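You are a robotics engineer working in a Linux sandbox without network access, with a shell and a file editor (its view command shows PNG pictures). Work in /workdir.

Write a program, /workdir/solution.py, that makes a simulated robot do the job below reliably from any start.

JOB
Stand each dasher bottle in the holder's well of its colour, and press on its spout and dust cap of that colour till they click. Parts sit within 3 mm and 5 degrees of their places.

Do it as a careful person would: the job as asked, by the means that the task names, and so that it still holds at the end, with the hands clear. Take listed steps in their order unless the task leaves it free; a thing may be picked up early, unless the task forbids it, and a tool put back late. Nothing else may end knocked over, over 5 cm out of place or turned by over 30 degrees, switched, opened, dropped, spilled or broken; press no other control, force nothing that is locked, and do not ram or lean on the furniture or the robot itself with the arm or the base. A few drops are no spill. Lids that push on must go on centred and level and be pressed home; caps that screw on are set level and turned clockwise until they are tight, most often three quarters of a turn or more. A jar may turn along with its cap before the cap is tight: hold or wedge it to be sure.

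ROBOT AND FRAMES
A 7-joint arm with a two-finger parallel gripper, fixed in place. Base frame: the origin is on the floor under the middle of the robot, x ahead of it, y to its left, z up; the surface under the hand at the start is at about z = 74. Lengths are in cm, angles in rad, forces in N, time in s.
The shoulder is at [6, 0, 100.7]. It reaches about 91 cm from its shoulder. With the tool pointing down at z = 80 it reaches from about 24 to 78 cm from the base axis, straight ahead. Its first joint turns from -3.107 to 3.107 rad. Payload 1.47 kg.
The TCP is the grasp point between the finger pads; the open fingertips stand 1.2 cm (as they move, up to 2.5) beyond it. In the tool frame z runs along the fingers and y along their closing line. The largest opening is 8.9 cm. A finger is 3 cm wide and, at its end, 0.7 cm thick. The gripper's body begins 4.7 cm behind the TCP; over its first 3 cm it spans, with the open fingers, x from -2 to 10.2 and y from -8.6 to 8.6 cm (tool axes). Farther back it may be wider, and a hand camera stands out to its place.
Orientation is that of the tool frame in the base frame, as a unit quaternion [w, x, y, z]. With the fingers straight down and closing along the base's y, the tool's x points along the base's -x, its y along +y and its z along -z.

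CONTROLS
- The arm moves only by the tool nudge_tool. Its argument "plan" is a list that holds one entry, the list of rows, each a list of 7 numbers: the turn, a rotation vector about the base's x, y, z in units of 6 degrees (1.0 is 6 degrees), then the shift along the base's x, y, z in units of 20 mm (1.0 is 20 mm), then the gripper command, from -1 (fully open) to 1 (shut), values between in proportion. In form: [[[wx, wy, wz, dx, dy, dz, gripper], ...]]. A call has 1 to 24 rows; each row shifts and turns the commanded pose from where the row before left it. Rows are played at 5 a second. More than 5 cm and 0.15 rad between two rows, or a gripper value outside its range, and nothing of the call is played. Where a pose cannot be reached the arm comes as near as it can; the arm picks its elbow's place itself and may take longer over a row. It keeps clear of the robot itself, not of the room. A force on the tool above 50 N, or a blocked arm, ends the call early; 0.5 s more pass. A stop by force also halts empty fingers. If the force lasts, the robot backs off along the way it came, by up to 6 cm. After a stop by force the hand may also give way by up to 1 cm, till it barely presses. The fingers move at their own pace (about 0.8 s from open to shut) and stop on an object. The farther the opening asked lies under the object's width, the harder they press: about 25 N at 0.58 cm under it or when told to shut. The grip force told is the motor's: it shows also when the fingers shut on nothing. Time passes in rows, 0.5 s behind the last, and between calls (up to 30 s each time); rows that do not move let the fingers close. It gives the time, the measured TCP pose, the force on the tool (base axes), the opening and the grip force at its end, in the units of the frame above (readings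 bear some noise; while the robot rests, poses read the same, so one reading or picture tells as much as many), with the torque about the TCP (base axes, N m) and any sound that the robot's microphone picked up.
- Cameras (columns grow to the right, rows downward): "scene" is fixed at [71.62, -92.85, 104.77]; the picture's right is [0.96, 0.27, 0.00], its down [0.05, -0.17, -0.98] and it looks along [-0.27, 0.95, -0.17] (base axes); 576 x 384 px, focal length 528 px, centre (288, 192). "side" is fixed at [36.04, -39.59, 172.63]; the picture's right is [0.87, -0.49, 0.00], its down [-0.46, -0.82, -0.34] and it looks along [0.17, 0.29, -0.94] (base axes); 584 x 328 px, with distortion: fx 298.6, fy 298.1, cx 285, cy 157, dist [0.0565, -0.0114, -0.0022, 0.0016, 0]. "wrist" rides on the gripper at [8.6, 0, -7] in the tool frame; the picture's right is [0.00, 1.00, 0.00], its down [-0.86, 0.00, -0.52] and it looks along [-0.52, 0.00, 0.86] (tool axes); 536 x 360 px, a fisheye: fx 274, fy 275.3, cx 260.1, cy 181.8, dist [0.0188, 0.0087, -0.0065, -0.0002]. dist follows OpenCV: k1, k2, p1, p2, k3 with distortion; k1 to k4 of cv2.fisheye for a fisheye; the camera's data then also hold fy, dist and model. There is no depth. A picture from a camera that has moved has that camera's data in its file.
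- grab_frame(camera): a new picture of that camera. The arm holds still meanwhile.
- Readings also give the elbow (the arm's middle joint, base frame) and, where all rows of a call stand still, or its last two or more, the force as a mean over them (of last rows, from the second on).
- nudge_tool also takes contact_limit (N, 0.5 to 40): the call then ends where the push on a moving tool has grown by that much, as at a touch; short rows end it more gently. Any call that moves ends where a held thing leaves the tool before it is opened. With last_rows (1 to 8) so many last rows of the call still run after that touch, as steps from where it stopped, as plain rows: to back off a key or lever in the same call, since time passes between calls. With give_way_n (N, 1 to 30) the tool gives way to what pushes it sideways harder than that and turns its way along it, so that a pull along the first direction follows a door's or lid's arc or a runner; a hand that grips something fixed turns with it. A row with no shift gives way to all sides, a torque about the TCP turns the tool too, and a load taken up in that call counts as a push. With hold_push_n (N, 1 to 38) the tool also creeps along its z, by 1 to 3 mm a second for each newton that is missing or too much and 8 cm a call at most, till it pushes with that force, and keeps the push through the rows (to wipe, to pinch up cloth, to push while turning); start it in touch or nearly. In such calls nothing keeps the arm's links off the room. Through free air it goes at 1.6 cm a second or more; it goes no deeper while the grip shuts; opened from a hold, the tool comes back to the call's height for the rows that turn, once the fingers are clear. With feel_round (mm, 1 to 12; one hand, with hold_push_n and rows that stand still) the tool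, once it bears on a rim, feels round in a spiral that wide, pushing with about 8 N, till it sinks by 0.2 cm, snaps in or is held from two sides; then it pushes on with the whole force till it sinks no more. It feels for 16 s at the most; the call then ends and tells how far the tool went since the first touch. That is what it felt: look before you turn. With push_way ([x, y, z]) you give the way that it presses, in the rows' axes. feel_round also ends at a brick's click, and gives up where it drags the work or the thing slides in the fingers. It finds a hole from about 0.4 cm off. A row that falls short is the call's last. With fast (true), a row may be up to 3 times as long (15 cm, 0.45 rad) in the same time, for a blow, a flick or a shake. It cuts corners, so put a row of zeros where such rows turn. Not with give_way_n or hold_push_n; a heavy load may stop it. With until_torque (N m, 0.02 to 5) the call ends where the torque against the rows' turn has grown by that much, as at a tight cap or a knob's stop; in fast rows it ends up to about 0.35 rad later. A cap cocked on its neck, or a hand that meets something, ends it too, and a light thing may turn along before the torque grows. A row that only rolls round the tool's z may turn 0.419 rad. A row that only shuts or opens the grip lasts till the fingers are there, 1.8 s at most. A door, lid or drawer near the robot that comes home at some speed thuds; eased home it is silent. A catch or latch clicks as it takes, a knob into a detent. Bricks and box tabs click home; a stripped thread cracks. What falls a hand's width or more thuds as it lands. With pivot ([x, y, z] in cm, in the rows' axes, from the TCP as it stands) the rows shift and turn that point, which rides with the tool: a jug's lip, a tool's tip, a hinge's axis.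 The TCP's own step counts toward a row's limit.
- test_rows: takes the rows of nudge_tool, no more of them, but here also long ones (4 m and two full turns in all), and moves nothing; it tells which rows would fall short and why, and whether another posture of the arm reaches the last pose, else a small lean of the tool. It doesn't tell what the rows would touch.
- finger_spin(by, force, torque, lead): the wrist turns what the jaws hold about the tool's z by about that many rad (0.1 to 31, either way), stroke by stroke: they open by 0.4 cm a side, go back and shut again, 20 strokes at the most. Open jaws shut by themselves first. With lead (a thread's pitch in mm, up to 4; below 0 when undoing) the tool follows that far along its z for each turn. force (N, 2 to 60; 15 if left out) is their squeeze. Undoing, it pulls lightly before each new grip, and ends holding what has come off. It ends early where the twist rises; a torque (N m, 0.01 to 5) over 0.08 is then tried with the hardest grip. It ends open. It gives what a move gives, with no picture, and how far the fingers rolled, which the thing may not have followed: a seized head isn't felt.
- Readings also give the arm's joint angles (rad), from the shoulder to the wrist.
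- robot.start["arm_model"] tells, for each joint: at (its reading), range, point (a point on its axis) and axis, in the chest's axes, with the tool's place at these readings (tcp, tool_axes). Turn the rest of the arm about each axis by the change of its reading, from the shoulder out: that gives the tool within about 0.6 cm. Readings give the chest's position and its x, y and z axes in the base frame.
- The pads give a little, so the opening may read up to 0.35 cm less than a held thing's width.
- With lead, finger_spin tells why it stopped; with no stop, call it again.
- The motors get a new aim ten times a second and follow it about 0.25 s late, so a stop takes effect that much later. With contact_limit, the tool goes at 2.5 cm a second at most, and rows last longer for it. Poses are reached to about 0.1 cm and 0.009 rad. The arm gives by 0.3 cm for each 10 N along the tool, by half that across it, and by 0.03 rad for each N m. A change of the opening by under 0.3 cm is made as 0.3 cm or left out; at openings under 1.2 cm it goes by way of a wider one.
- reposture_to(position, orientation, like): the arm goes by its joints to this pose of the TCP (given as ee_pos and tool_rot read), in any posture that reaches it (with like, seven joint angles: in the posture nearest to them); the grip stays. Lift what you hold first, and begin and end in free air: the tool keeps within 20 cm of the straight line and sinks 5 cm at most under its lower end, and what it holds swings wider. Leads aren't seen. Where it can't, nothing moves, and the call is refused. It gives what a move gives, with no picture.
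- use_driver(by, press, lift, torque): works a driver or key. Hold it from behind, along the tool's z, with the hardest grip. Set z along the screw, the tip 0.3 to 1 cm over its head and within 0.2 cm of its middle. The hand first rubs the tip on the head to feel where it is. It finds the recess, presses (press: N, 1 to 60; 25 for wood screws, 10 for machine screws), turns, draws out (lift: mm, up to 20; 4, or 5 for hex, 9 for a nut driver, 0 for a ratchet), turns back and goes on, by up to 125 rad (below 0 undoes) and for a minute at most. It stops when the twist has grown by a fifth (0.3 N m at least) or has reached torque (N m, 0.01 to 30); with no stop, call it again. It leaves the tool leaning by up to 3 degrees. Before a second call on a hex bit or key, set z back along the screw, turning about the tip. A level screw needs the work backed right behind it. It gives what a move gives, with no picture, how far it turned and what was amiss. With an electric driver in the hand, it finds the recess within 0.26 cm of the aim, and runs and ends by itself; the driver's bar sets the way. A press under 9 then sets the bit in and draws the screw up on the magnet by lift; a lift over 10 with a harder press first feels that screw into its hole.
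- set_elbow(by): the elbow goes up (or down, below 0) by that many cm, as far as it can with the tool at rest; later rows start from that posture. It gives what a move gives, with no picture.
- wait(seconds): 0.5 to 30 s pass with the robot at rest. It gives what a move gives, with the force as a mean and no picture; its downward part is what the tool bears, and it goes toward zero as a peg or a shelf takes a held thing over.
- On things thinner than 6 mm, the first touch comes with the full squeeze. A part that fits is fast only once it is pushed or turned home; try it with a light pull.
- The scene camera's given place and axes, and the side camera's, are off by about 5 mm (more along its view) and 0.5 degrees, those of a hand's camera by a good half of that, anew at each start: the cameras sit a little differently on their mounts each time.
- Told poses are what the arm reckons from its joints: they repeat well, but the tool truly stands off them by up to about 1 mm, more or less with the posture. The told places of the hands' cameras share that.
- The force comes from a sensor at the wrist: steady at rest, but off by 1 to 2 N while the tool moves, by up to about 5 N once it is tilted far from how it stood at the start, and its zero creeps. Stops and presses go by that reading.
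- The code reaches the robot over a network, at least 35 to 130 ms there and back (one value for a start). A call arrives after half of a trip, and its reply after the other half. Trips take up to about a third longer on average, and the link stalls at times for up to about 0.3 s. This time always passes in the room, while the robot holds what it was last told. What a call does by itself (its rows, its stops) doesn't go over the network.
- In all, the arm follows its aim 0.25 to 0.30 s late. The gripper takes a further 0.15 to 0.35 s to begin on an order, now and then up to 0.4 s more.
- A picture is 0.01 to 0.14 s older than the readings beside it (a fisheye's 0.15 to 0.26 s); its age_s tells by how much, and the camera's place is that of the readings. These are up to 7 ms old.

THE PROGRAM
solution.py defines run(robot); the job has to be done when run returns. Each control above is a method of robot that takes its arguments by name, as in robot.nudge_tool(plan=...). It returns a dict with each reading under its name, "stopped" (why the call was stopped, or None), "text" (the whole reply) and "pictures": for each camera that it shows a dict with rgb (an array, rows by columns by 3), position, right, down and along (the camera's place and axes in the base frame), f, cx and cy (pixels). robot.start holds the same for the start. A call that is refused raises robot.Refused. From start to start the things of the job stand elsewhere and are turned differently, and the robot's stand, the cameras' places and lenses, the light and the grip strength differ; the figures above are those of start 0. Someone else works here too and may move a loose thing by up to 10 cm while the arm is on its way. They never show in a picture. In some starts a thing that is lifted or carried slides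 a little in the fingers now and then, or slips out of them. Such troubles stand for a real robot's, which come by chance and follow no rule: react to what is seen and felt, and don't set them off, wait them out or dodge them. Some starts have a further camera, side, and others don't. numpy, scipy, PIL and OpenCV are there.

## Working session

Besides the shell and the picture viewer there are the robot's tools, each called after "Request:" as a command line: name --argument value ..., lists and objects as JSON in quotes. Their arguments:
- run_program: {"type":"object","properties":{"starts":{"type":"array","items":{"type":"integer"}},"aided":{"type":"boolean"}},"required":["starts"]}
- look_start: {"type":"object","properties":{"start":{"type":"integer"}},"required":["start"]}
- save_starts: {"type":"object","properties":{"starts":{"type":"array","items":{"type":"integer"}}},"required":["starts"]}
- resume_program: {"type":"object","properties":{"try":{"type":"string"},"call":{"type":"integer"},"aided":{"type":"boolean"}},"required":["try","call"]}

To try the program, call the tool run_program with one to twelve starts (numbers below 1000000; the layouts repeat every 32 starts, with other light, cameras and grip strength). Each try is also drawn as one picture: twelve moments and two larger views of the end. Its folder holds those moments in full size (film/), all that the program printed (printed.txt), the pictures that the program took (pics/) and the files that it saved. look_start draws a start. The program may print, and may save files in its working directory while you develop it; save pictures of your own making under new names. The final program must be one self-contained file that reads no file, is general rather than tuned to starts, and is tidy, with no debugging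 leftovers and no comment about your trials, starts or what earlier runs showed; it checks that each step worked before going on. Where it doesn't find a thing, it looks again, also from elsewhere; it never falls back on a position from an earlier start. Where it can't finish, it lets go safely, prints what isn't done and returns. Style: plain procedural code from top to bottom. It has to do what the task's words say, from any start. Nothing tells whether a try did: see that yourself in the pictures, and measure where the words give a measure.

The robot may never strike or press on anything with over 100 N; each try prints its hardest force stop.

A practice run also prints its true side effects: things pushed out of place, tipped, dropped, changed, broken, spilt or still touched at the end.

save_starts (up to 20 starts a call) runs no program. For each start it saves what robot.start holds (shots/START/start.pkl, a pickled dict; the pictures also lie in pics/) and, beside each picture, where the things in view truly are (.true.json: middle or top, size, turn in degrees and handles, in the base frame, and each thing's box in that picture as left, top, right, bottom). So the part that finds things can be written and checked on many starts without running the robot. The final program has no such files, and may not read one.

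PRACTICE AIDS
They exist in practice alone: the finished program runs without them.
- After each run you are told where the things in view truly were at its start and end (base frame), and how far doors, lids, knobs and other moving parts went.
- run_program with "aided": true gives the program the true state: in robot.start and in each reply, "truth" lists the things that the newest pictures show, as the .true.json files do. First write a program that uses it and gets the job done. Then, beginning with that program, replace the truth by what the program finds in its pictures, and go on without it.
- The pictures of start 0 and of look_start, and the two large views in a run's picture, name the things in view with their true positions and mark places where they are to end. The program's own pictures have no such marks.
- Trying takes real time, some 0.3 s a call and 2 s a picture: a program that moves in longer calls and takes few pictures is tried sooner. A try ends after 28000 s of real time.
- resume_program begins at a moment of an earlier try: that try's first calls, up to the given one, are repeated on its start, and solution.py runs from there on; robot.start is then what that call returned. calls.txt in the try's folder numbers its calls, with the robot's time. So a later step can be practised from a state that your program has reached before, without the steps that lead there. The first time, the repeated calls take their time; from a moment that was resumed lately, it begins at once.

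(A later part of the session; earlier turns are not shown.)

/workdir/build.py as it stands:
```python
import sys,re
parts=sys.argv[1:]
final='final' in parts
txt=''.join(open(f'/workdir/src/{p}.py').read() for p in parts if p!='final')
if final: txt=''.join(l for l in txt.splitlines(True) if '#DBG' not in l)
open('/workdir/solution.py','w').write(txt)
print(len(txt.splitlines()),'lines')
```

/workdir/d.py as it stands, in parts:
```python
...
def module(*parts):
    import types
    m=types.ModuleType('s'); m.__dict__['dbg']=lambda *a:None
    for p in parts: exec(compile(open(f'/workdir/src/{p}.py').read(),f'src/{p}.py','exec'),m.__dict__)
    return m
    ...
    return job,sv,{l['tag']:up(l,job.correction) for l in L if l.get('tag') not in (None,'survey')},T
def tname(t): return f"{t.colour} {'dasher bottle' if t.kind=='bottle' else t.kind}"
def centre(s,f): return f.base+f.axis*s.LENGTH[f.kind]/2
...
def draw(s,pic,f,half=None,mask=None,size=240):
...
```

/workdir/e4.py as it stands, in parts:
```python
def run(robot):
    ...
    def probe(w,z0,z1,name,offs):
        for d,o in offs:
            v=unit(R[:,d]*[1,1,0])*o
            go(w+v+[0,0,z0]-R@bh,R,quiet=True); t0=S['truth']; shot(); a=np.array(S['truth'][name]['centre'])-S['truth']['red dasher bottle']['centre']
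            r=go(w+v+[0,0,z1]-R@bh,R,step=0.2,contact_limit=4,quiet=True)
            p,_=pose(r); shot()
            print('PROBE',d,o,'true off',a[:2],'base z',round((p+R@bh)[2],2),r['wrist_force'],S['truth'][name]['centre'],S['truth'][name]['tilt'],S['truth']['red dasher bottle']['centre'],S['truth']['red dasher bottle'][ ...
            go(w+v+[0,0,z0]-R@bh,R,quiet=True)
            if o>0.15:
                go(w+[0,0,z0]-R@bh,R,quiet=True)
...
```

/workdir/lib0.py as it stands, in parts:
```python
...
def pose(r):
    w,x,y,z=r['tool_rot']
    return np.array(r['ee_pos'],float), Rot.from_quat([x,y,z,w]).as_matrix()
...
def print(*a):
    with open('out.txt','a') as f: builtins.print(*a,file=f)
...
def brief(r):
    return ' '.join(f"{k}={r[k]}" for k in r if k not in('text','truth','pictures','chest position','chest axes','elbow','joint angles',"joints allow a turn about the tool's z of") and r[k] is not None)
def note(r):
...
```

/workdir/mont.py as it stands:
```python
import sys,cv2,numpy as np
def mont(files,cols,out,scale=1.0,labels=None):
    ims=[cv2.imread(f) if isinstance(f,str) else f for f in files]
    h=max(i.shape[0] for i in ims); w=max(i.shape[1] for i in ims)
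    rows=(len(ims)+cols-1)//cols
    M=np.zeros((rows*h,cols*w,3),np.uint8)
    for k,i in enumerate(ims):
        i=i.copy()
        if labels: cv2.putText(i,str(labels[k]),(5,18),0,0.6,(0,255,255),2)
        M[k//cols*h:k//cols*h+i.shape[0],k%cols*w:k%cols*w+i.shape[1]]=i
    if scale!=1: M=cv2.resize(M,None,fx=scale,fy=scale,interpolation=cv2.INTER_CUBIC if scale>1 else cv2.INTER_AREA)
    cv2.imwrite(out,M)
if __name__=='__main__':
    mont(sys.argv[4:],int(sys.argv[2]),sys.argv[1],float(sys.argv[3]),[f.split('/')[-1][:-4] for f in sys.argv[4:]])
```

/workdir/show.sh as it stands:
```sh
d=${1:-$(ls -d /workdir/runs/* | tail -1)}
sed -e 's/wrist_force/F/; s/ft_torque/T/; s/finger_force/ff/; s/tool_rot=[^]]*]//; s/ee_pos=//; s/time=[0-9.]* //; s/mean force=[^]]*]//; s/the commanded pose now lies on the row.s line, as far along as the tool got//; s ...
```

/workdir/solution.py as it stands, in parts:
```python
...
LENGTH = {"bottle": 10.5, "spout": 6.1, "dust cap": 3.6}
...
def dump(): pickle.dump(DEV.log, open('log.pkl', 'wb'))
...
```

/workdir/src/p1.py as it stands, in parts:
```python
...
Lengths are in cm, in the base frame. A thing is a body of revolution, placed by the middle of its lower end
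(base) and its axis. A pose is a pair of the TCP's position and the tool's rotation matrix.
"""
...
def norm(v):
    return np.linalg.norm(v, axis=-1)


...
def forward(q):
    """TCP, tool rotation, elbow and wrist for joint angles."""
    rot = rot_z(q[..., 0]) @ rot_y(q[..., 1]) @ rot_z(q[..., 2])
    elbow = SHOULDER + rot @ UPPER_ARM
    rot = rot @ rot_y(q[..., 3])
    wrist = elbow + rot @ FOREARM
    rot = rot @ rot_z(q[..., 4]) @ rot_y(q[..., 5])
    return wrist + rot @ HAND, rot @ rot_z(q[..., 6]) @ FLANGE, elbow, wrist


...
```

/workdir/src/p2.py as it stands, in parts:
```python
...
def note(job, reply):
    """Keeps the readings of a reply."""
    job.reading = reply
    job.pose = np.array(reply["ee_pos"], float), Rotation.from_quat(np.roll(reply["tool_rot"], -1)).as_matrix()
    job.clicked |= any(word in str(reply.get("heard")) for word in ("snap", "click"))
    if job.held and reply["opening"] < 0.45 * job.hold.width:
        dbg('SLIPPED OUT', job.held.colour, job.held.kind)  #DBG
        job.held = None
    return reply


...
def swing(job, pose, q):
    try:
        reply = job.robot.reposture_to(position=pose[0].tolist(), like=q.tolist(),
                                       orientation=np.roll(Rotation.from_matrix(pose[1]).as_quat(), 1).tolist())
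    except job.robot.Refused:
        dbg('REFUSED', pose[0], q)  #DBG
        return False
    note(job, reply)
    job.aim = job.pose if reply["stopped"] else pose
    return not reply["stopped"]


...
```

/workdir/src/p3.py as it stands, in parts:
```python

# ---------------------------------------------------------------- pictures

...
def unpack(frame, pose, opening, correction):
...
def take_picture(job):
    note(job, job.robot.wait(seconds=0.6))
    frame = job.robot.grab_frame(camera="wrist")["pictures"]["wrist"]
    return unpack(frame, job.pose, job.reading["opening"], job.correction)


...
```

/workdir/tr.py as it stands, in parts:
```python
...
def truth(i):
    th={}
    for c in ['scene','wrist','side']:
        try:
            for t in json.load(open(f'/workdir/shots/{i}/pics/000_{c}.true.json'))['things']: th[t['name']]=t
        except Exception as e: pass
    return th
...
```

```bash
cd /workdir && cat > src/dev.py <<'E'


import pickle, time, builtins, copy
np.set_printoptions(precision=2, suppress=True, linewidth=200)
DEV = SimpleNamespace(log=[], truth={}, job=None, t0=time.time(), calls=0, surveys=0, events=[])
def dbg(*a, level=1):
    a = [round(float(x), 2) if isinstance(x, (float, np.floating)) else x for x in a]
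    t = DEV.job.reading.get('time') if DEV.job is not None and hasattr(DEV.job, 'reading') else 0
    with open('out.txt', 'a') as f: builtins.print(f'{level}[{DEV.calls}|{t:.0f}]', *a, file=f)
def tname(t): return f"{t.colour} {'dasher bottle' if t.kind=='bottle' else t.kind}"
def compare(tag, thing, f):
    T = DEV.truth.get(tname(thing)); c = f.base + f.axis * LENGTH[thing.kind] / 2
    if DEV.log and tag.split()[0] in ('inspect', 'hover', 'hold'): DEV.log[-1]['tag'] = (tag.split()[0], DEV.job.things.index(thing))
    dbg(tag, thing.colour, thing.kind, 'match', f.match, 'shown', f.shown, 'at', c, 'tilt', round(np.degrees(np.arccos(np.clip(f.axis[2], -1, 1)))), *(('ERR', c - T['centre'], 'truetilt', T['tilt']) if T else ()))
def report(job, tag):
    DEV.surveys += 1
    out = []
    for t in job.things:
        if t.home: continue
        T = DEV.truth.get(tname(t))
        out.append(t.colour[0] + t.kind[0] + ':' + ('MISSING' if t.base is None else f"{t.match:.2f}" + (f"e{norm(t.base + t.axis * LENGTH[t.kind] / 2 - T['centre']):.1f}" if T else '')).replace('0.', '.'))
    dbg(tag.upper(), *out, level=0)
def show_way(w):
    if w is None: return '---'
    return f"{getattr(w.hold, 'label', np.degrees(np.arctan2(w.hold.axis[0], -w.hold.axis[2])).round())} ends={w.hold.ends} w={w.hold.width} open={w.opening:.1f} cost={w.cost:.1f}" + (f" SHIFT to {w.spot.base} cost {w.spot.cost:.1f}" if w.spot else '')
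class Spy:
    def __init__(s, r): s.r = r; s.Refused = r.Refused; s.start = r.start; s.keep(r.start)
    def keep(s, out):
        for t in out.get('truth') or []:
            old = DEV.truth.get(t['name']); job = DEV.job
            if old and job and norm(np.array(old['centre']) - t['centre']) > 0.6 and not (job.held and tname(job.held) == t['name']):
                dbg('TRUTH MOVED', t['name'], old['centre'], '->', t['centre'], 'tilt', t.get('tilt'), level=0)
            DEV.truth[t['name']] = t
    def __getattr__(s, name):
        def call(**kw):
            DEV.calls += 1
            out = getattr(s.r, name)(**kw); s.keep(out); job = DEV.job
            if name == 'grab_frame':
                cam = kw['camera']; fr = dict(out['pictures'][cam]); fr['png'] = cv2.imencode('.png', fr.pop('rgb'))[1]
                state = copy.deepcopy({k: v for k, v in vars(job).items() if k not in ('robot', 'reading')})
                DEV.log.append(dict(frame=fr, pose=job.pose, opening=job.reading['opening'], truth=list(DEV.truth.values()), call=DEV.calls, cam=cam, state=state))
                dbg('PIC', len(DEV.log) - 1)
            elif name != 'wait' or out.get('heard'):
                odd = {k: str(out[k])[:60] for k in out if k not in ('text', 'truth', 'pictures', 'chest position', 'chest axes', 'elbow', 'joint angles', "joints allow a turn about the tool's z of", 'time', 'tool_rot', 'ft_torque', 'mean force', 'ee_pos', 'wrist_force', 'opening', 'finger_force') and out[k] is not None and not k.startswith('stopped in')}
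                if 'as much as was asked' in str(out.get('stopped')): odd['stopped'] = 'CONTACT'
                elif out.get('stopped'): odd['stopped'] = out['stopped']
                dbg('   .', name[:5], {k: v for k, v in kw.items() if k not in ('plan', 'position', 'orientation', 'like')} or '', out['ee_pos'], 'F', out['wrist_force'], 'w', out['opening'], out['finger_force'], odd or '', level=0 if odd.get('stopped', 'CONTACT') != 'CONTACT' or odd.get('heard', 'snap') != 'snap' else 2)
            return out
        return call
def finish(job):
    pickle.dump(DEV.log, open('log.pkl', 'wb'))
    dbg('END real', round(time.time() - DEV.t0), 'surveys', DEV.surveys, 'pics', len(DEV.log), 'tries', [t.tries for t in job.things], 'left', [tname(t) for t in job.things if not t.home], level=0)
E
cat > lg.sh <<'E'
# lg.sh RUNDIR LEVELS
grep -E "^[$2]" runs/$1/out.txt | cut -c2-${3:-230}
E
python3 build.py p1 p2 p3 p4 p5 p6 dev && python3 -c "import solution"
```

```text
1191 lines
```

Request:
run_program --starts '[0]' --aided true

```text
start 0: the program ran to its end; ended at 1302 s after 735 calls; force stops 0; side effects: dasher green cap on the floor; picture: runs/010_start0/film.png
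truly, at the start (base frame, cm): red dasher bottle middle [57.0, 20.8, 79.2], turned 177.0 degrees; yellow dasher bottle middle [35.8, 5.4, 79.2], turned 53.0 degrees; green dasher bottle middle [54.1, 10.1, 79.2], turned -30.0 degrees; blue dasher bottle middle [62.9, 15.6, 79.2], turned -136.0 degrees; purple dasher bottle middle [69.9, -1.0, 79.2], turned -55.0 degrees; red spout middle [54.5, -22.1, 75.3], turned -137.0 degrees; red dust cap middle [51.5, -26.7, 74.8], turned 88.0 degrees; yellow spout middle [81.7, -5.7, 75.3], turned -121.0 degrees; yellow dust cap middle [31.5, -1.1, 74.8], turned 70.0 degrees; green spout middle [67.6, -21.0, 75.3], turned -148.0 degrees; green dust cap middle [34.4, -7.7, 74.8], turned 170.0 degrees; blue spout middle [78.3, -8.8, 75.3], turned -8.0 degrees; blue dust cap middle [46.8, -22.3, 74.8], turned -58.0 degrees; purple spout middle [43.7, -15.1, 75.3], turned 154.0 degrees; purple dust cap middle [35.9, -13.7, 74.8], turned -78.0 degrees; spout block middle [46.8, -7.6, 75.3], turned -45.0 degrees
truly, at the end (base frame, cm): red dasher bottle middle [43.8, 8.5, 80.2], turned 143.0 degrees; yellow dasher bottle middle [48.5, 3.8, 80.2], turned 51.0 degrees; green dasher bottle middle [53.4, -1.1, 80.2], turned -45.0 degrees; blue dasher bottle middle [58.2, -5.9, 80.2], turned -170.0 degrees; purple dasher bottle middle [69.9, -1.0, 79.2], turned -55.0 degrees; red spout middle [43.8, 8.5, 86.9], turned 79.0 degrees; red dust cap middle [43.8, 8.5, 88.6], turned 68.0 degrees; yellow spout middle [48.5, 3.8, 86.9], turned -114.0 degrees; yellow dust cap middle [48.5, 3.8, 88.6], turned 55.0 degrees; green spout middle [53.4, -1.1, 86.9], turned -67.0 degrees; green dust cap middle [25.2, 10.6, 0.8], turned 14.0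 degrees; blue spout middle [58.2, -5.9, 86.9], turned 67.0 degrees; blue dust cap middle [58.2, -5.9, 88.6], turned 60.0 degrees; purple spout middle [43.7, -15.1, 75.3], turned 154.0 degrees; purple dust cap middle [35.9, -13.7, 74.8], turned -78.0 degrees; spout block middle [46.8, -7.6, 75.3], turned -45.0 degrees
Not done: purple bottle, purple spout, green dust cap, purple dust cap
```

```bash
cd /workdir && sh lg.sh 010_start0 0; sh lg.sh 010_start0 1 | grep -vE 'PIC|travel' | head -130
```

```text
[29|41] SURVEY rb:.67e.2 yb:.48e.1 gb:.66e.1 bb:.64e.1 pb:.64e.1 rs:.61e.2 ys:.67e.2 gs:.60e.2 bs:.57e.2 ps:.57e.2 rd:.64e.0 yd:.72e.1 gd:.68e.1 bd:.63e.1 pd:.62e.3
[33|62] PLAN red bottle 0.0 ends=False w=2.3 open=4.1 cost=0.0
[52|98] PLAN yellow bottle 30.0 ends=False w=2.3 open=4.1 cost=0.7
[74|138] PLAN green bottle 0.0 ends=False w=2.3 open=4.1 cost=0.1
[96|178] PLAN blue bottle 0.0 ends=False w=2.3 open=4.1 cost=0.0
[118|218] PLAN purple bottle 0.0 ends=False w=2.3 open=4.1 cost=0.0
[123|227] TAKE FAILED
[139|250] SURVEY pb:.64e.1 rs:.61e.2 ys:.66e.2 gs:.61e.2 bs:.58e.2 ps:.59e.2 rd:.65e.1 yd:.70e.1 gd:.68e.1 bd:.64e.1 pd:.62e.3
[143|264] PLAN purple bottle 0.0 ends=False w=2.3 open=4.1 cost=0.0
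[148|272] TAKE FAILED
[164|295] SURVEY pb:.65e.1 rs:.61e.1 ys:.67e.2 gs:.61e.2 bs:.57e.2 ps:.58e.2 rd:.67e.2 yd:.72e.1 gd:.69e.1 bd:.65e.1 pd:.62e.3
[168|309] PLAN purple bottle 0.0 ends=False w=2.3 open=4.1 cost=0.0
[173|318] TAKE FAILED
[189|342] SURVEY pb:.65e.1 rs:.60e.2 ys:.67e.2 gs:.62e.2 bs:.57e.2 ps:.58e.2 rd:.66e.1 yd:.70e.1 gd:.68e.1 bd:.65e.1 pd:.63e.3
[193|356] PLAN purple bottle 0.0 ends=False w=2.3 open=4.1 cost=0.1
[198|364] TAKE FAILED
[214|387] SURVEY pb:.64e.1 rs:.60e.2 ys:.67e.2 gs:.62e.2 bs:.57e.2 ps:.57e.2 rd:.68e.2 yd:.74e.1 gd:.67e.1 bd:.65e.1 pd:.64e.3
[218|401] PLAN purple bottle 0.0 ends=False w=2.3 open=4.1 cost=0.1
[223|409] TAKE FAILED
[239|433] SURVEY pb:.64e.1 rs:.61e.2 ys:.67e.2 gs:.62e.1 bs:.57e.2 ps:.58e.2 rd:.67e.2 yd:.69e.1 gd:.68e.1 bd:.65e.1 pd:.64e.3
[243|447] PLAN purple bottle 15.0 ends=False w=2.3 open=4.1 cost=0.2
[248|455] TAKE FAILED
[264|478] SURVEY pb:.65e.1 rs:.60e.2 ys:.67e.2 gs:.62e.1 bs:.57e.2 ps:.58e.2 rd:.66e.1 yd:.69e.2 gd:.69e.1 bd:.64e.0 pd:.61e.3
[268|492] PLAN purple bottle 15.0 ends=False w=2.3 open=4.1 cost=0.2
[273|500] TAKE FAILED
[289|523] SURVEY pb:.65e.1 rs:.60e.2 ys:.67e.2 gs:.62e.2 bs:.57e.2 ps:.58e.2 rd:.67e.1 yd:.71e.1 gd:.68e.1 bd:.67e.1 pd:.64e.3
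[293|537] PLAN purple bottle 15.0 ends=False w=2.3 open=4.1 cost=0.2
[298|546] TAKE FAILED
[314|569] SURVEY pb:.64e.1 rs:.61e.1 ys:.67e.2 gs:.62e.2 bs:.56e.2 ps:.58e.2 rd:.65e.1 yd:.67e.2 gd:.70e.1 bd:.62e.1 pd:.62e.3
[318|582] PLAN red spout 60.0 ends=False w=2.6 open=4.4 cost=2.8
[352|643] PLAN yellow spout 180.0 ends=True w=6.1 open=7.9 cost=2.3 SHIFT to [53.17 14.55 75.3 ] cost 0.2
[363|662] TRUTH MOVED yellow spout [81.7, -5.8, 75.3] -> [81.3, -6.4, 75.3] tilt 91
[381|689] SURVEY pb:.63e.1 ys:.66e.4 gs:.61e.2 bs:.56e.2 ps:.57e.2 rd:.66e.1 yd:.68e.2 gd:.69e.1 bd:.64e.1 pd:.62e.3
[385|703] PLAN yellow spout 180.0 ends=True w=6.1 open=7.9 cost=2.2 SHIFT to [53.17 14.55 75.3 ] cost 0.2
[400|734] TRUTH MOVED yellow spout [56.2, 14.5, 75.3] -> [56.2, 13.8, 75.3] tilt 91
[406|746] PLAN yellow spout 60.0 ends=False w=2.6 open=4.4 cost=0.3
[440|802] PLAN green spout 90.0 ends=False w=2.6 open=4.4 cost=0.3 SHIFT to [53.17 14.55 75.3 ] cost 0.0
[462|841] PLAN green spout 60.0 ends=False w=2.6 open=4.4 cost=0.2
[487|885] PLAN blue spout -130.0 ends=False w=2.6 open=4.4 cost=0.9 SHIFT to [56.62 12.55 75.3 ] cost 0.2
[509|925] PLAN blue spout 60.0 ends=False w=2.6 open=4.4 cost=0.4
[538|979] PLAN red dust cap 75.0 ends=False w=1.7 open=3.5 cost=1.0
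[553|998] FIT FAILED
[564|1019] PLAN red dust cap 60.0 ends=False w=1.6 open=3.4 cost=0.3
[589|1063] PLAN yellow dust cap 60.0 ends=False w=1.6 open=3.4 cost=1.4
[613|1106] PLAN green dust cap -120.0 ends=False w=1.8 open=3.6 cost=0.3 SHIFT to [54.57 16.1  74.95] cost 0.2
[635|1144] PLAN green dust cap 60.0 ends=False w=1.6 open=3.4 cost=0.3
[646|1160]    . nudge  [55.99, 14.12, 95.19] F [-0.2, -0.3, -0.2] w 0.0 20.4 {'stopped': 'stopped in row 4: the held thing left the tool; the commanded pose is now the measured one'}
[647|1162] TRUTH MOVED green dust cap [45.9, 29.7, 66.6] -> [25.2, 10.6, 0.8] tilt 92
[647|1162]    . nudge  [55.98, 14.13, 95.18] F [-0.4, -0.6, 0.1] w 8.88 0.1 {'heard': 'thud, thud, thud, thud'}
[662|1186] SURVEY pb:.66e.1 ps:.58e.2 gd:MISSING bd:.64e.1 pd:.61e.3
[678|1208] SURVEY pb:.68e.1 ps:.59e.2 gd:MISSING bd:.65e.1 pd:.63e.3
[695|1231] SURVEY pb:.70e.1 ps:.60e.2 gd:MISSING bd:.68e.1 pd:.65e.3
[699|1243] PLAN blue dust cap 60.0 ends=False w=1.6 open=3.4 cost=0.2
[735|1301] END real 1055 surveys 13 pics 135 tries [1, 1, 1, 1, 8, 1, 3, 2, 2, 0, 2, 1, 2, 1, 0] left ['purple dasher bottle', 'purple spout', 'green dust cap', 'purple dust cap']
[7|9] holder 0.72 [53.4  -0.8  77.6   5.48]
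[29|41] rings [53.36 -1.01 77.79  5.5 ] [ 0.03 -0.06  0.05] [0.14 0.15 0.11]
[29|41] block 0.79 [46.73 -7.64 76.6   2.36]
[33|62] inspect red bottle match 0.66 shown 1.0 at [57.14 21.08 79.25] tilt 0 ERR [0.14 0.28 0.05] truetilt 0
[38|72] hover red bottle match 0.46 shown 1.0 at [56.9  20.72 79.25] tilt 0 ERR [-0.1  -0.08  0.05] truetilt 0
[46|83] hold nominal red bottle match 0.45 shown 0.53 at [47.72  8.59 93.26] tilt 0 ERR [-0.08 -0.01 -0.04] truetilt 0
[46|83] hold best red bottle match 0.5 shown 0.52 at [47.78  8.58 93.18] tilt 0 ERR [-0.02 -0.02 -0.12] truetilt 0
[49|93] tap [-0.  0.  0.] height 0.02 red bottle match 0 shown 0 at [43.74  8.54 80.27] tilt 0 ERR [-0.16  0.04 -0.03] truetilt 1
[57|108] hover yellow bottle match 0.2 shown 1.0 at [35.86  5.35 79.25] tilt 0 ERR [ 0.06 -0.05  0.05] truetilt 0
[65|119] hold nominal yellow bottle match 0.06 shown 0.66 at [46.53  7.26 93.23] tilt 0 ERR [ 0.03 -0.04  0.03] truetilt 0
[65|119] hold best yellow bottle match 0.13 shown 0.66 at [46.55  7.2  93.33] tilt 2 ERR [ 0.05 -0.1   0.13] truetilt 0
[68|129] tap [0. 0. 0.] height 0.01 yellow bottle match 0 shown 0 at [48.5   3.77 80.26] tilt 0 ERR [-0.   -0.03 -0.04] truetilt 0
[74|138] inspect green bottle match 0.77 shown 1.0 at [54.2  10.26 79.25] tilt 0 ERR [0.1  0.16 0.05] truetilt 0
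[79|148] hover green bottle match 0.21 shown 1.0 at [54.03 10.09 79.25] tilt 0 ERR [-0.07 -0.01  0.05] truetilt 0
[87|159] hold nominal green bottle match 0.27 shown 0.48 at [57.17 -2.04 93.23] tilt 0 ERR [-0.13 -0.04  0.03] truetilt 0
[87|159] hold best green bottle match 0.3 shown 0.52 at [57.3  -2.07 93.31] tilt 4 ERR [-0.   -0.07  0.11] truetilt 0
[90|169] tap [-0.  0.  0.] height -0.01 green bottle match 0 shown 0 at [53.36 -1.03 80.24] tilt 0 ERR [-0.14 -0.03 -0.06] truetilt 0
[96|178] inspect blue bottle match 0.58 shown 1.0 at [62.98 15.77 79.25] tilt 0 ERR [0.08 0.17 0.05] truetilt 0
[101|187] hover blue bottle match 0.31 shown 1.0 at [62.81 15.49 79.25] tilt 0 ERR [-0.09 -0.11  0.05] truetilt 0
[109|199] hold nominal blue bottle match 0.19 shown 0.47 at [62.22 -5.68 93.19] tilt 0 ERR [-0.08  0.02 -0.01] truetilt 0
[109|199] hold best blue bottle match 0.2 shown 0.45 at [62.21 -5.69 93.23] tilt 2 ERR [-0.09  0.01  0.03] truetilt 0
[112|210] tap [-0.  0.  0.] height -0.02 blue bottle match 0 shown 0 at [58.22 -5.85 80.23] tilt 0 ERR [-0.08 -0.05 -0.07] truetilt 1
[118|218] inspect purple bottle match 0.72 shown 1.0 at [69.97 -0.84 79.25] tilt 0 ERR [0.07 0.16 0.05] truetilt 0
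[123|227] hover purple bottle match 0.12 shown 1.0 at [69.81 -1.   79.25] tilt 0 ERR [-0.09  0.    0.05] truetilt 0
[139|250] block 0.79 [46.73 -7.64 76.6   2.36]
[143|264] inspect purple bottle match 0.7 shown 1.0 at [69.89 -0.98 79.25] tilt 0 ERR [-0.01  0.02  0.05] truetilt 0
[148|272] hover purple bottle match 0.12 shown 1.0 at [69.83 -0.86 79.25] tilt 0 ERR [-0.07  0.14  0.05] truetilt 0
[164|295] block 0.78 [46.73 -7.64 76.6   2.36]
[168|309] inspect purple bottle match 0.71 shown 1.0 at [69.89 -0.98 79.25] tilt 0 ERR [-0.01  0.02  0.05] truetilt 0
[173|318] hover purple bottle match 0.12 shown 1.0 at [69.99 -0.85 79.25] tilt 0 ERR [0.09 0.15 0.05] truetilt 0
[189|342] block 0.78 [46.73 -7.64 76.6   5.5 ]
[193|356] inspect purple bottle match 0.71 shown 1.0 at [69.88 -1.   79.25] tilt 0 ERR [-0.02  0.    0.05] truetilt 0
[198|364] hover purple bottle match 0.16 shown 1.0 at [69.93 -0.83 79.25] tilt 0 ERR [0.03 0.17 0.05] truetilt 0
[214|387] block 0.79 [46.73 -7.64 76.6   2.36]
[218|401] inspect purple bottle match 0.71 shown 1.0 at [69.95 -0.83 79.25] tilt 0 ERR [0.05 0.17 0.05] truetilt 0
[223|409] hover purple bottle match 0.1 shown 1.0 at [70.02 -1.04 79.25] tilt 0 ERR [ 0.12 -0.04  0.05] truetilt 0
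[239|433] block 0.78 [46.73 -7.64 76.6   2.36]
[243|447] inspect purple bottle match 0.7 shown 1.0 at [69.98 -0.81 79.25] tilt 0 ERR [0.08 0.19 0.05] truetilt 0
[248|455] hover purple bottle match 0.04 shown 1.0 at [70.06 -0.86 79.25] tilt 0 ERR [0.16 0.14 0.05] truetilt 0
[264|478] block 0.78 [46.73 -7.64 76.6   2.36]
[268|492] inspect purple bottle match 0.69 shown 1.0 at [69.94 -1.   79.25] tilt 0 ERR [0.04 0.   0.05] truetilt 0
[273|500] hover purple bottle match 0.16 shown 1.0 at [69.83 -0.88 79.25] tilt 0 ERR [-0.07  0.12  0.05] truetilt 0
[289|523] block 0.79 [46.73 -7.64 76.6   2.36]
[293|537] inspect purple bottle match 0.7 shown 1.0 at [69.95 -0.81 79.25] tilt 0 ERR [0.05 0.19 0.05] truetilt 0
[298|546] hover purple bottle match 0.14 shown 1.0 at [70.06 -0.86 79.25] tilt 0 ERR [0.16 0.14 0.05] truetilt 0
[314|569] block 0.79 [46.73 -7.64 76.6   2.36]
[318|582] inspect red spout match 0.61 shown 1.0 at [ 54.35 -22.04  75.3 ] tilt 90 ERR [-0.15  0.06  0.  ] truetilt 91
[324|593] hover red spout match 0.59 shown 1.0 at [ 54.63 -22.2   75.3 ] tilt 90 ERR [ 0.13 -0.1  -0.  ] truetilt 91
[330|602] REFUSED [ 43.74   6.33 101.61] [ 0.57  0.08  0.09  2.03 -0.78  1.78  2.38]
[332|603] REFUSED [43.74  6.33 95.61] [ 0.66  0.16 -0.01  2.1  -0.77  1.66  2.47]
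[337|613] hold nominal red spout match 0.13 shown 0.78 at [43.76  4.5  95.09] tilt 0 ERR [-0.04  0.   -0.01] truetilt 2
[337|613] hold best red spout match 0.48 shown 0.74 at [43.75  4.86 95.19] tilt 17 ERR [-0.05  0.36  0.09] truetilt 2
[340|620] tap [0. 0. 0.] height 1.63 red spout match 0 shown 0 at [43.8   8.57 88.58] tilt 0 ERR [-0.    0.37  0.18] truetilt 18
[343|624] tap [-0.   -0.38  0.  ] height 0.94 red spout match 0 shown 0 at [43.79  8.08 87.89] tilt 0 ERR [-0.01  0.28  0.19] truetilt 18
[352|643] inspect yellow spout match 0.54 shown 1.0 at [81.54 -5.68 75.3 ] tilt 90 ERR [-0.16  0.02  0.  ] truetilt 91
[357|651] hover yellow spout match 0.52 shown 1.0 at [81.58 -5.87 75.3 ] tilt 90 ERR [-0.12 -0.17  0.  ] truetilt 91
[361|659] NO PATH [56.22 15.36 88.74]
[361|659] NO PATH [81.11 -6.38 88.74]
[381|689] block 0.79 [46.73 -7.64 76.6   5.5 ]
[385|703] inspect yellow spout match 0.53 shown 1.0 at [81.24 -6.38 75.3 ] tilt 90 ERR [-0.06  0.02  0.  ] truetilt 91
[390|711] hover yellow spout match 0.52 shown 1.0 at [81.24 -6.52 75.3 ] tilt 90 ERR [-0.06 -0.12  0.  ] truetilt 91
[406|746] inspect yellow spout match 0.64 shown 1.0 at [56.28 13.81 75.3 ] tilt 90 ERR [ 0.08  0.01 -0.  ] truetilt 91
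[412|755] hover yellow spout match 0.6 shown 1.0 at [55.95 13.7  75.3 ] tilt 90 ERR [-0.25 -0.1   0.  ] truetilt 91
[420|769] hold nominal yellow spout match 0.24 shown 0.89 at [47.51  7.62 95.05] tilt 0 ERR [ 0.01  0.02 -0.25] truetilt 3
[420|769] hold best yellow spout match 0.36 shown 0.86 at [47.54  7.46 94.99] tilt 6 ERR [ 0.04 -0.14 -0.31] truetilt 3
[423|776] tap [0. 0. 0.] height 1.37 yellow spout match 0 shown 0 at [48.59  3.68 88.31] tilt 0 ERR [-0.01  0.08 -0.19] truetilt 3
[426|780] tap [-0.1   0.37 -0.  ] height 1.39 yellow spout match 0 shown 0 at [48.32  4.2  88.35] tilt 0 ERR [ 0.02  0.1  -0.25] truetilt 2
[429|784] tap [ 0.1  -0.37  0.  ] height 1.38 yellow spout match 0 shown 0 at [48.61  3.31 88.32] tilt 0 ERR [ 0.01  0.01 -0.18] truetilt 2
[432|789] tap [-0.37  0.1   0.  ] height -0.12 yellow spout match 0 shown 0 at [48.13  3.84 86.82] tilt 0 ERR [ 0.03  0.04 -0.18] truetilt 2
[440|802] inspect green spout match 0.56 shown 1.0 at [ 67.52 -21.05  75.3 ] tilt 90 ERR [-0.08 -0.05  0.  ] truetilt 91
[446|812] hover green spout match 0.43 shown 1.0 at [ 67.38 -21.1   75.3 ] tilt 90 ERR [-0.22 -0.1   0.  ] truetilt 91
[462|841] inspect green spout match 0.58 shown 1.0 at [56.23 14.58 75.3 ] tilt 90 ERR [ 0.03  0.08 -0.  ] truetilt 91
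[468|850] hover green spout match 0.56 shown 1.0 at [55.93 14.49 75.3 ] tilt 90 ERR [-0.27 -0.01 -0.  ] truetilt 91
[476|864] hold nominal green spout match 0.25 shown 0.82 at [52.3   2.83 95.08] tilt 0 ERR [-0.1   0.03 -0.22] truetilt 1
[476|864] hold best green spout match 0.32 shown 0.78 at [52.32  2.81 94.96] tilt 2 ERR [-0.08  0.01 -0.34] truetilt 1
[479|872] tap [0. 0. 0.] height -0.17 green spout match 0 shown 0 at [53.42 -1.01 86.78] tilt 0 ERR [-0.08 -0.01 -0.22] truetilt 1
[487|885] inspect blue spout match 0.55 shown 1.0 at [78.28 -8.7  75.3 ] tilt 90 ERR [-0.02  0.1  -0.  ] truetilt 91
[493|894] hover blue spout match 0.38 shown 1.0 at [78.45 -8.6  75.3 ] tilt 90 ERR [ 0.15  0.2  -0.  ] truetilt 91
[509|925] inspect blue spout match 0.55 shown 1.0 at [55.08 15.04 75.3 ] tilt 90 ERR [-0.12  0.04 -0.  ] truetilt 91
[515|934] hover blue spout match 0.51 shown 1.0 at [55.44 14.76 75.3 ] tilt 90 ERR [ 0.24 -0.24 -0.  ] truetilt 91
[523|949] hold nominal blue spout match 0.09 shown 0.87 at [56.16 -9.34 95.08] tilt 0 ERR [-0.04 -0.04 -0.12] truetilt 1
[523|949] hold best blue spout match 0.52 shown 0.77 at [56.33 -9.   95.25] tilt 17 ERR [0.13 0.3  0.05] truetilt 1
[526|956] tap [0. 0. 0.] height 1.50 blue spout match 0 shown 0 at [58.23 -5.87 88.45] tilt 0 ERR [0.13 0.33 0.05] truetilt 18
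[529|960] tap [-0.19 -0.33  0.  ] height 0.82 blue spout match 0 shown 0 at [58.03 -6.2  87.77] tilt 0 ERR [0.13 0.3  0.07] truetilt 18
[538|979] inspect red dust cap match 0.68 shown 1.0 at [ 51.35 -26.57  74.82] tilt 94 ERR [-0.15  0.13  0.02] truetilt 94
[544|989] hover red dust cap match 0.67 shown 1.0 at [ 51.48 -26.76  74.82] tilt 94 ERR [-0.02 -0.06  0.02] truetilt 94
[550|997] REFUSED [ 43.04   7.   100.31] [ 0.75  0.54 -0.25  1.58 -0.55  2.18  2.53]
[551|997] REFUSED [ 43.04   7.   103.31] [ 0.71  0.5  -0.19  1.54 -0.6   2.25  2.5 ]
[553|998] REFUSED [43.04  7.   97.31] [ 0.75  0.58 -0.25  1.6  -0.53  2.12  2.56]
[564|1019] inspect red dust cap match 0.73 shown 1.0 at [55.44 14.99 74.82] tilt 94 ERR [-0.06  0.09  0.02] truetilt 92
[570|1029] hover red dust cap match 0.67 shown 1.0 at [55.27 14.9  74.82] tilt 94 ERR [-0.23 -0.    0.02] truetilt 92
[579|1044] hold nominal red dust cap match 0.22 shown 0.73 at [43.87  4.5  93.79] tilt 0 ERR [-0.03 -0.1  -0.11] truetilt 2
[579|1044] hold best red dust cap match 0.4 shown 0.67 at [43.88  4.68 94.09] tilt 2 ERR [-0.02  0.08  0.19] truetilt 2
[582|1051] tap [0. 0. 0.] height -0.02 red dust cap match 0 shown 0 at [43.96  8.52 88.69] tilt 0 ERR [ 0.06 -0.08 -0.11] truetilt 2
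[589|1063] inspect yellow dust cap match 0.61 shown 1.0 at [31.47 -1.02 74.82] tilt 94 ERR [-0.03  0.08  0.02] truetilt 94
[595|1072] hover yellow dust cap match 0.73 shown 1.0 at [31.53 -1.27 74.82] tilt 94 ERR [ 0.03 -0.17  0.02] truetilt 94
[603|1086] hold nominal yellow dust cap match 0.23 shown 0.98 at [46.22  0.34 93.78] tilt 0 ERR [-0.08 -0.16 -0.12] truetilt 1
[603|1086] hold best yellow dust cap match 0.54 shown 0.82 at [46.37  0.61 93.99] tilt 1 ERR [0.07 0.11 0.09] truetilt 1
[606|1093] tap [0. 0. 0.] height 0.19 yellow dust cap match 0 shown 0 at [48.35  3.81 88.9 ] tilt 0 ERR [0.05 0.11 0.1 ] truetilt 1
[613|1106] inspect green dust cap match 0.63 shown 1.0 at [34.46 -7.67 74.82] tilt 94 ERR [0.06 0.03 0.02] truetilt 94
[619|1114] hover green dust cap match 0.6 shown 1.0 at [34.36 -7.72 74.82] tilt 94 ERR [-0.04 -0.02  0.02] truetilt 94
[635|1144] inspect green dust cap match 0.74 shown 1.0 at [55.63 14.96 74.82] tilt 94 ERR [-0.07  0.06  0.02] truetilt 92
[641|1153] hover green dust cap match 0.65 shown 1.0 at [55.47 15.14 74.82] tilt 94 ERR [-0.23  0.24  0.02] truetilt 92
[646|1162] SLIPPED OUT green dust cap
[662|1186] block 0.78 [46.73 -7.64 76.6   2.36]
[678|1208] block 0.79 [46.73 -7.64 76.6   2.36]
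[680|1215] REFUSED [ 33.58   3.62 104.27] [-1.98 -1.9   0.35  2.54  1.15  2.46 -1.31]
[681|1215] REFUSED [ 33.58   3.62 107.27] [-2.54 -1.88  0.07  2.36  1.07  2.9  -1.68]
[683|1216] REFUSED [ 33.58   3.62 104.27] [-1.98 -1.9   0.35  2.54  1.15  2.46 -1.31]
[695|1231] block 0.8 [46.73 -7.64 76.6   2.36]
[699|1243] inspect blue dust cap match 0.7 shown 1.0 at [ 46.81 -22.18  74.82] tilt 94 ERR [0.01 0.12 0.02] truetilt 94
[705|1252] hover blue dust cap match 0.57 shown 1.0 at [ 46.74 -22.21  74.82] tilt 94 ERR [-0.06  0.09  0.02] truetilt 94
[713|1265] hold nominal blue dust cap match 0.23 shown 1.0 at [56.23 -9.47 93.78] tilt 0 ERR [-0.07 -0.07 -0.02] truetilt 0
[713|1265] hold best blue dust cap match 0.39 shown 0.98 at [56.27 -9.36 93.57] tilt 0 ERR [-0.03  0.04 -0.23] truetilt 0
[716|1272] tap [0. 0. 0.] height 0.03 blue dust cap match 0 shown 0 at [58.27 -5.94 88.73] tilt 0 ERR [-0.03 -0.04  0.03] truetilt 0
```

View /workdir/runs/010_start0/film.png

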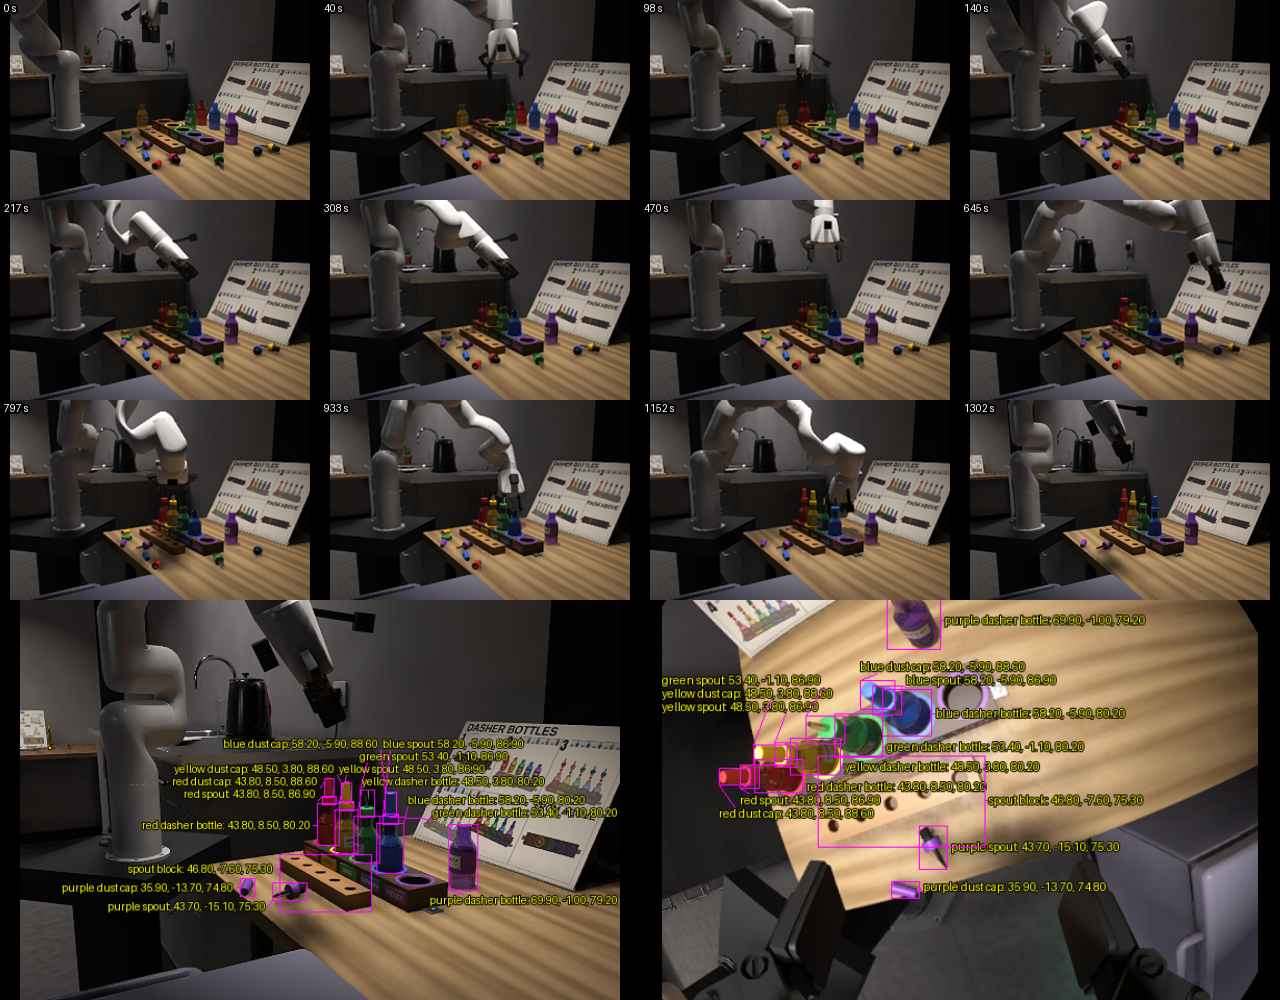

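```bash
cd /workdir && grep -E '^.\[(63[5-9]|64[0-7])\|' runs/010_start0/out.txt | cut -c1-200; grep -E '^.\[(32[5-9]|33[0-9]|34[0-9])\|' runs/010_start0/out.txt | cut -c1-200; sed -n '330,333p;550,553p;644,648p' runs/010_start0/calls.txt | cut -c1-400
```

```text
1[635|1144] PIC 111
1[635|1144] inspect green dust cap match 0.74 shown 1.0 at [55.63 14.96 74.82] tilt 94 ERR [-0.07  0.06  0.02] truetilt 92
2[635|1144]    gone? purple bottle 1.0 1.0
2[635|1144]    gone? green dust cap 1.0 1.0
0[635|1144] PLAN green dust cap 60.0 ends=False w=1.6 open=3.4 cost=0.3
2[636|1144]    . nudge  [50.48, 13.03, 95.23] F [-0.3, -0.5, 0.0] w 3.37 0.1 
1[636|1146] travel [56.2  13.94 89.11] rise 0 drop 3 [-0.    0.4   0.06  1.69  0.52  1.36  0.92]
2[637|1146]    . repos  [56.2, 13.91, 92.06] F [-0.4, -0.6, 0.0] w 3.37 0.1 
2[638|1148]    . nudge  [56.13, 13.95, 89.1] F [-0.1, -0.5, 0.4] w 3.37 0.0 
2[639|1149]    . nudge {'contact_limit': 5} [56.21, 13.92, 83.09] F [-0.1, -0.5, 0.1] w 3.37 0.0 
1[641|1153] PIC 112
1[641|1153] hover green dust cap match 0.65 shown 1.0 at [55.47 15.14 74.82] tilt 94 ERR [-0.23  0.24  0.02] truetilt 92
2[642|1153]    . nudge  [56.06, 14.11, 83.12] F [-0.5, -1.0, -0.2] w 3.37 0.0 
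2[643|1154]    . nudge {'contact_limit': 5} [55.99, 14.14, 77.13] F [-0.3, -0.4, 0.1] w 3.37 0.0 
2[644|1157]    . nudge  [55.98, 14.14, 77.13] F [-0.3, -0.9, 0.1] w 1.58 24.6 
2[645|1158]    . nudge  [55.95, 14.11, 83.15] F [0.0, -0.4, -0.4] w 1.58 25.4 
1[645|1160] travel [52.62 -2.36 94.75] rise 12 drop 12 [ 0.37  0.5  -0.07  1.31 -0.72  2.09  2.27]
0[646|1160]    . nudge  [55.99, 14.12, 95.19] F [-0.2, -0.3, -0.2] w 0.0 20.4 {'stopped': 'stopped in row 4: the held thing left the tool; the commanded pose is now the measured one'}
1[646|1162] SLIPPED OUT green dust cap
0[647|1162] TRUTH MOVED green dust cap [45.9, 29.7, 66.6] -> [25.2, 10.6, 0.8] tilt 92
0[647|1162]    . nudge  [55.98, 14.13, 95.18] F [-0.4, -0.6, 0.1] w 8.88 0.1 {'heard': 'thud, thud, thud, thud'}
1[647|1164] travel [ 34.16  -3.14 103.73] rise 0 drop 0 [-1.04 -0.5   0.3   2.38 -2.43 -1.17  1.38]
2[325|593]    . nudge  [54.23, -21.8, 83.13] F [0.0, -0.1, 0.1] w 4.39 0.1 
2[326|594]    . nudge {'contact_limit': 5} [54.21, -21.87, 77.12] F [0.0, 0.0, 0.3] w 4.39 0.1 
2[327|597]    . nudge  [54.19, -21.86, 77.12] F [0.1, -0.1, 0.2] w 2.57 24.3 
2[328|599]    . nudge  [54.16, -21.9, 83.11] F [-0.5, 0.1, -0.4] w 2.57 24.1 
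1[328|601] travel [43.74  6.33 95.61] rise 9 drop 6 [ 0.57  0.08  0.09  2.03 -0.78  1.78  2.38]
2[329|601]    . nudge  [54.21, -21.82, 92.14] F [0.1, 0.0, -0.1] w 2.57 24.7 
1[330|602] REFUSED [ 43.74   6.33 101.61] [ 0.57  0.08  0.09  2.03 -0.78  1.78  2.38]
1[330|602] travel [43.74  6.33 95.61] rise 12 drop 0 [ 0.66  0.16 -0.01  2.1  -0.77  1.66  2.47]
2[331|602]    . nudge  [54.15, -21.85, 95.07] F [-0.4, -0.1, -0.2] w 2.57 25.0 
1[332|603] REFUSED [43.74  6.33 95.61] [ 0.66  0.16 -0.01  2.1  -0.77  1.66  2.47]
1[332|603] travel [43.74  6.33 95.61] rise 9 drop 9 [ 0.8   0.05 -0.14  1.98 -0.78  1.83  2.32]
2[333|603]    . nudge  [54.2, -21.9, 92.2] F [-0.8, -0.5, -0.1] w 2.57 25.1 
2[334|604]    . repos  [43.78, 6.37, 104.65] F [0.3, 0.0, -0.2] w 2.57 24.9 
2[335|611]    . nudge  [43.78, 6.31, 95.61] F [0.3, -0.1, -0.1] w 2.57 24.9 
1[337|613] PIC 78
1[337|613] hold nominal red spout match 0.13 shown 0.78 at [43.76  4.5  95.09] tilt 0 ERR [-0.04  0.   -0.01] truetilt 2
1[337|613] hold best red spout match 0.48 shown 0.74 at [43.75  4.86 95.19] tilt 17 ERR [-0.05  0.36  0.09] truetilt 2
2[338|613]    . nudge  [43.74, 9.74, 95.94] F [-0.1, -0.1, -0.6] w 2.57 25.4 
2[339|615]    . nudge {'contact_limit': 5} [43.76, 9.79, 90.31] F [-0.3, -0.4, -0.4] w 2.57 24.9 
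2[340|618]    . nudge {'contact_limit': 4} [43.81, 9.83, 89.44] F [0.3, -0.2, 0.7] w 2.57 24.8 {'stopped': 'CONTACT'}
1[340|620] tap [0. 0. 0.] height 1.63 red spout match 0 shown 0 at [43.8   8.57 88.58] tilt 0 ERR [-0.    0.37  0.18] truetilt 18
2[341|620]    . nudge  [43.77, 9.8, 90.34] F [-0.1, -0.3, -0.4] w 2.57 24.7 
2[342|620]    . nudge {'contact_limit': 5} [43.74, 9.33, 90.31] F [0.1, -0.4, -0.5] w 2.57 24.6 
2[343|621]    . nudge {'contact_limit': 4} [43.8, 9.34, 88.75] F [0.1, -0.5, -0.2] w 2.57 25.2 {'stopped': 'CONTACT'}
1[343|624] tap [-0.   -0.38  0.  ] height 0.94 red spout match 0 shown 0 at [43.79  8.08 87.89] tilt 0 ERR [-0.01  0.28  0.19] truetilt 18
2[344|624]    . nudge {'contact_limit': 12} [43.81, 9.35, 88.61] F [0.3, -0.9, 1.0] w 2.57 25.0 {'stopped': 'CONTACT'}
2[345|626]    . nudge {'contact_limit': 20} [43.82, 9.38, 88.32] F [-0.1, -1.0, -0.8] w 2.57 25.0 {'stopped': 'CONTACT'}
2[346|629]    . nudge {'contact_limit': 30} [43.89, 9.76, 87.76] F [-2.1, 2.3, 19.6] w 2.57 25.3 {'heard': 'snap'}
2[347|633]    . nudge  [43.9, 9.78, 87.77] F [-0.5, 0.0, -0.2] w 3.96 0.1 
2[348|634]    . nudge  [43.72, 9.8, 93.81] F [0.0, 0.0, -0.1] w 3.96 0.0 
2[349|636]    . nudge  [43.76, 9.79, 93.8] F [0.3, -0.3, -0.3] w 8.88 0.1 
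1[349|638] travel [77.41 -5.74 95.2 ] rise 0 drop 0 [-0.07  0.59 -0.01  1.41  0.01  0.74 -0.01]
330 603.1 s nudge_tool
331 604.1 s nudge_tool
332 610.6 s reposture_to
333 612.2 s nudge_tool
550 1002.6 s nudge_tool
551 1007.2 s nudge_tool
552 1010.0 s nudge_tool
553 1011.4 s nudge_tool
644 1169.8 s wait
645 1169.8 s grab_frame
646 1173.5 s reposture_to
647 1174.7 s wait
648 1174.8 s grab_frame
```

```bash
cd /workdir && cat >> d.py <<'E'
def load(run):
    L=pickle.load(open(f'/workdir/runs/{run}/log.pkl','rb'))
    for l in L:
        if 'png' in l['frame']: l['frame']['rgb']=cv2.imdecode(l['frame'].pop('png'),1)
    return L
def restore(s,l):
    job=SimpleNamespace(**l['state']); pic=s.unpack(l['frame'],l['pose'],l['opening'],job.correction)
    return job,pic,{t['name']:t for t in l['truth']}
E
cat > b1.py <<'E'
from d import *
s=module('p1','p2','p3','p4','p5')
L=load(sys.argv[1]); ims=[];lab=[]
for k,l in enumerate(L):
    if 'tag' in l and l['tag'][0]==sys.argv[2] and (len(sys.argv)<4 or l['tag'][1]//5 in eval(sys.argv[3])):
        job,pic,T=restore(s,l); th=job.things[l['tag'][1]]
        f=SimpleNamespace(kind=th.kind,base=th.base,axis=th.axis)
        if th.base is None: f.base,f.axis=pic.pose[0]+pic.pose[1]@job.hold.base,pic.pose[1]@job.hold.axis
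        ims.append(draw(s,pic,f,size=300)); lab.append(k)
mont(ims[:12],4,'v/b1.png',labels=lab)
E
python3 b1.py 010_start0 hold
```

```text
(no output)
```

View /workdir/v/b1.png

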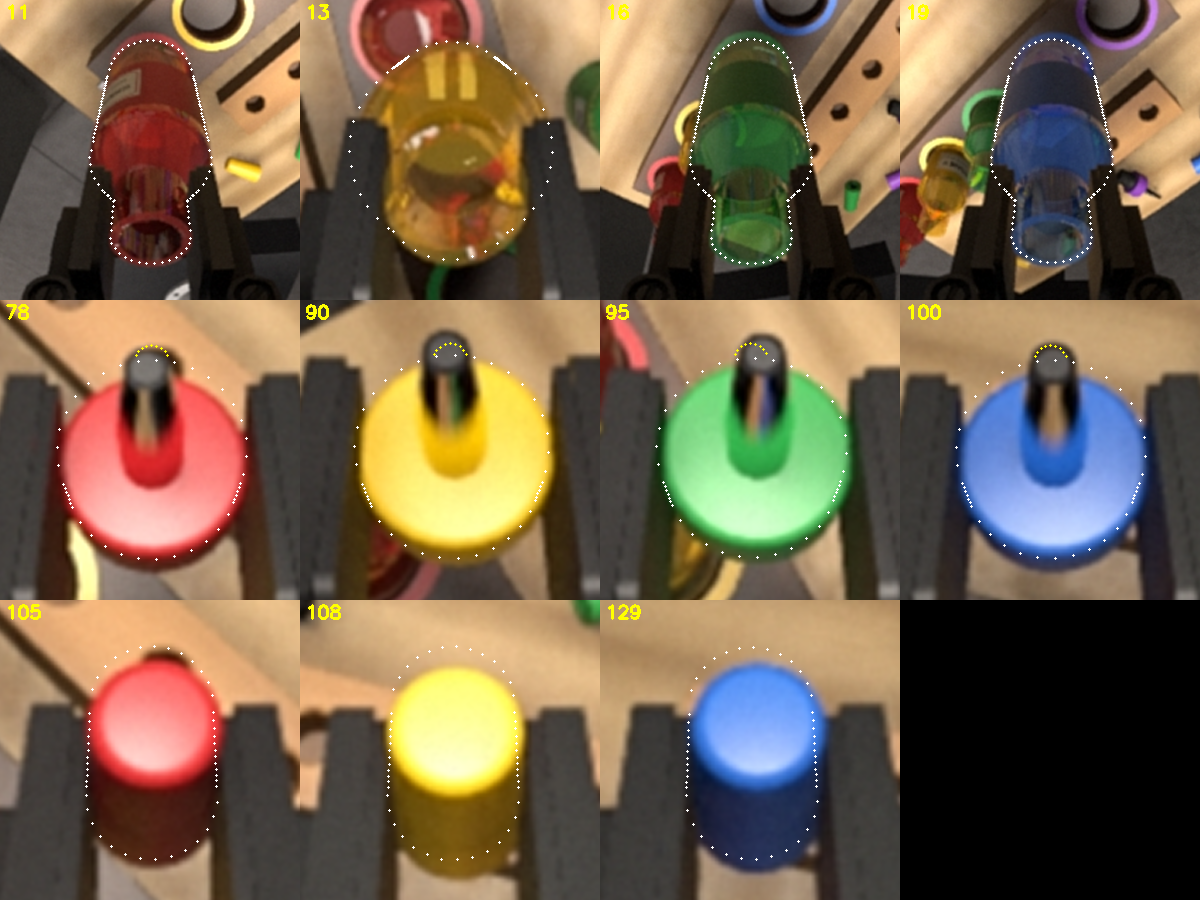

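```bash
cd /workdir && python3 b1.py 010_start0 hover '[0]' && cp v/b1.png v/b0.png && python3 b1.py 010_start0 hover '[1,2]'
```

```text
(no output)
```

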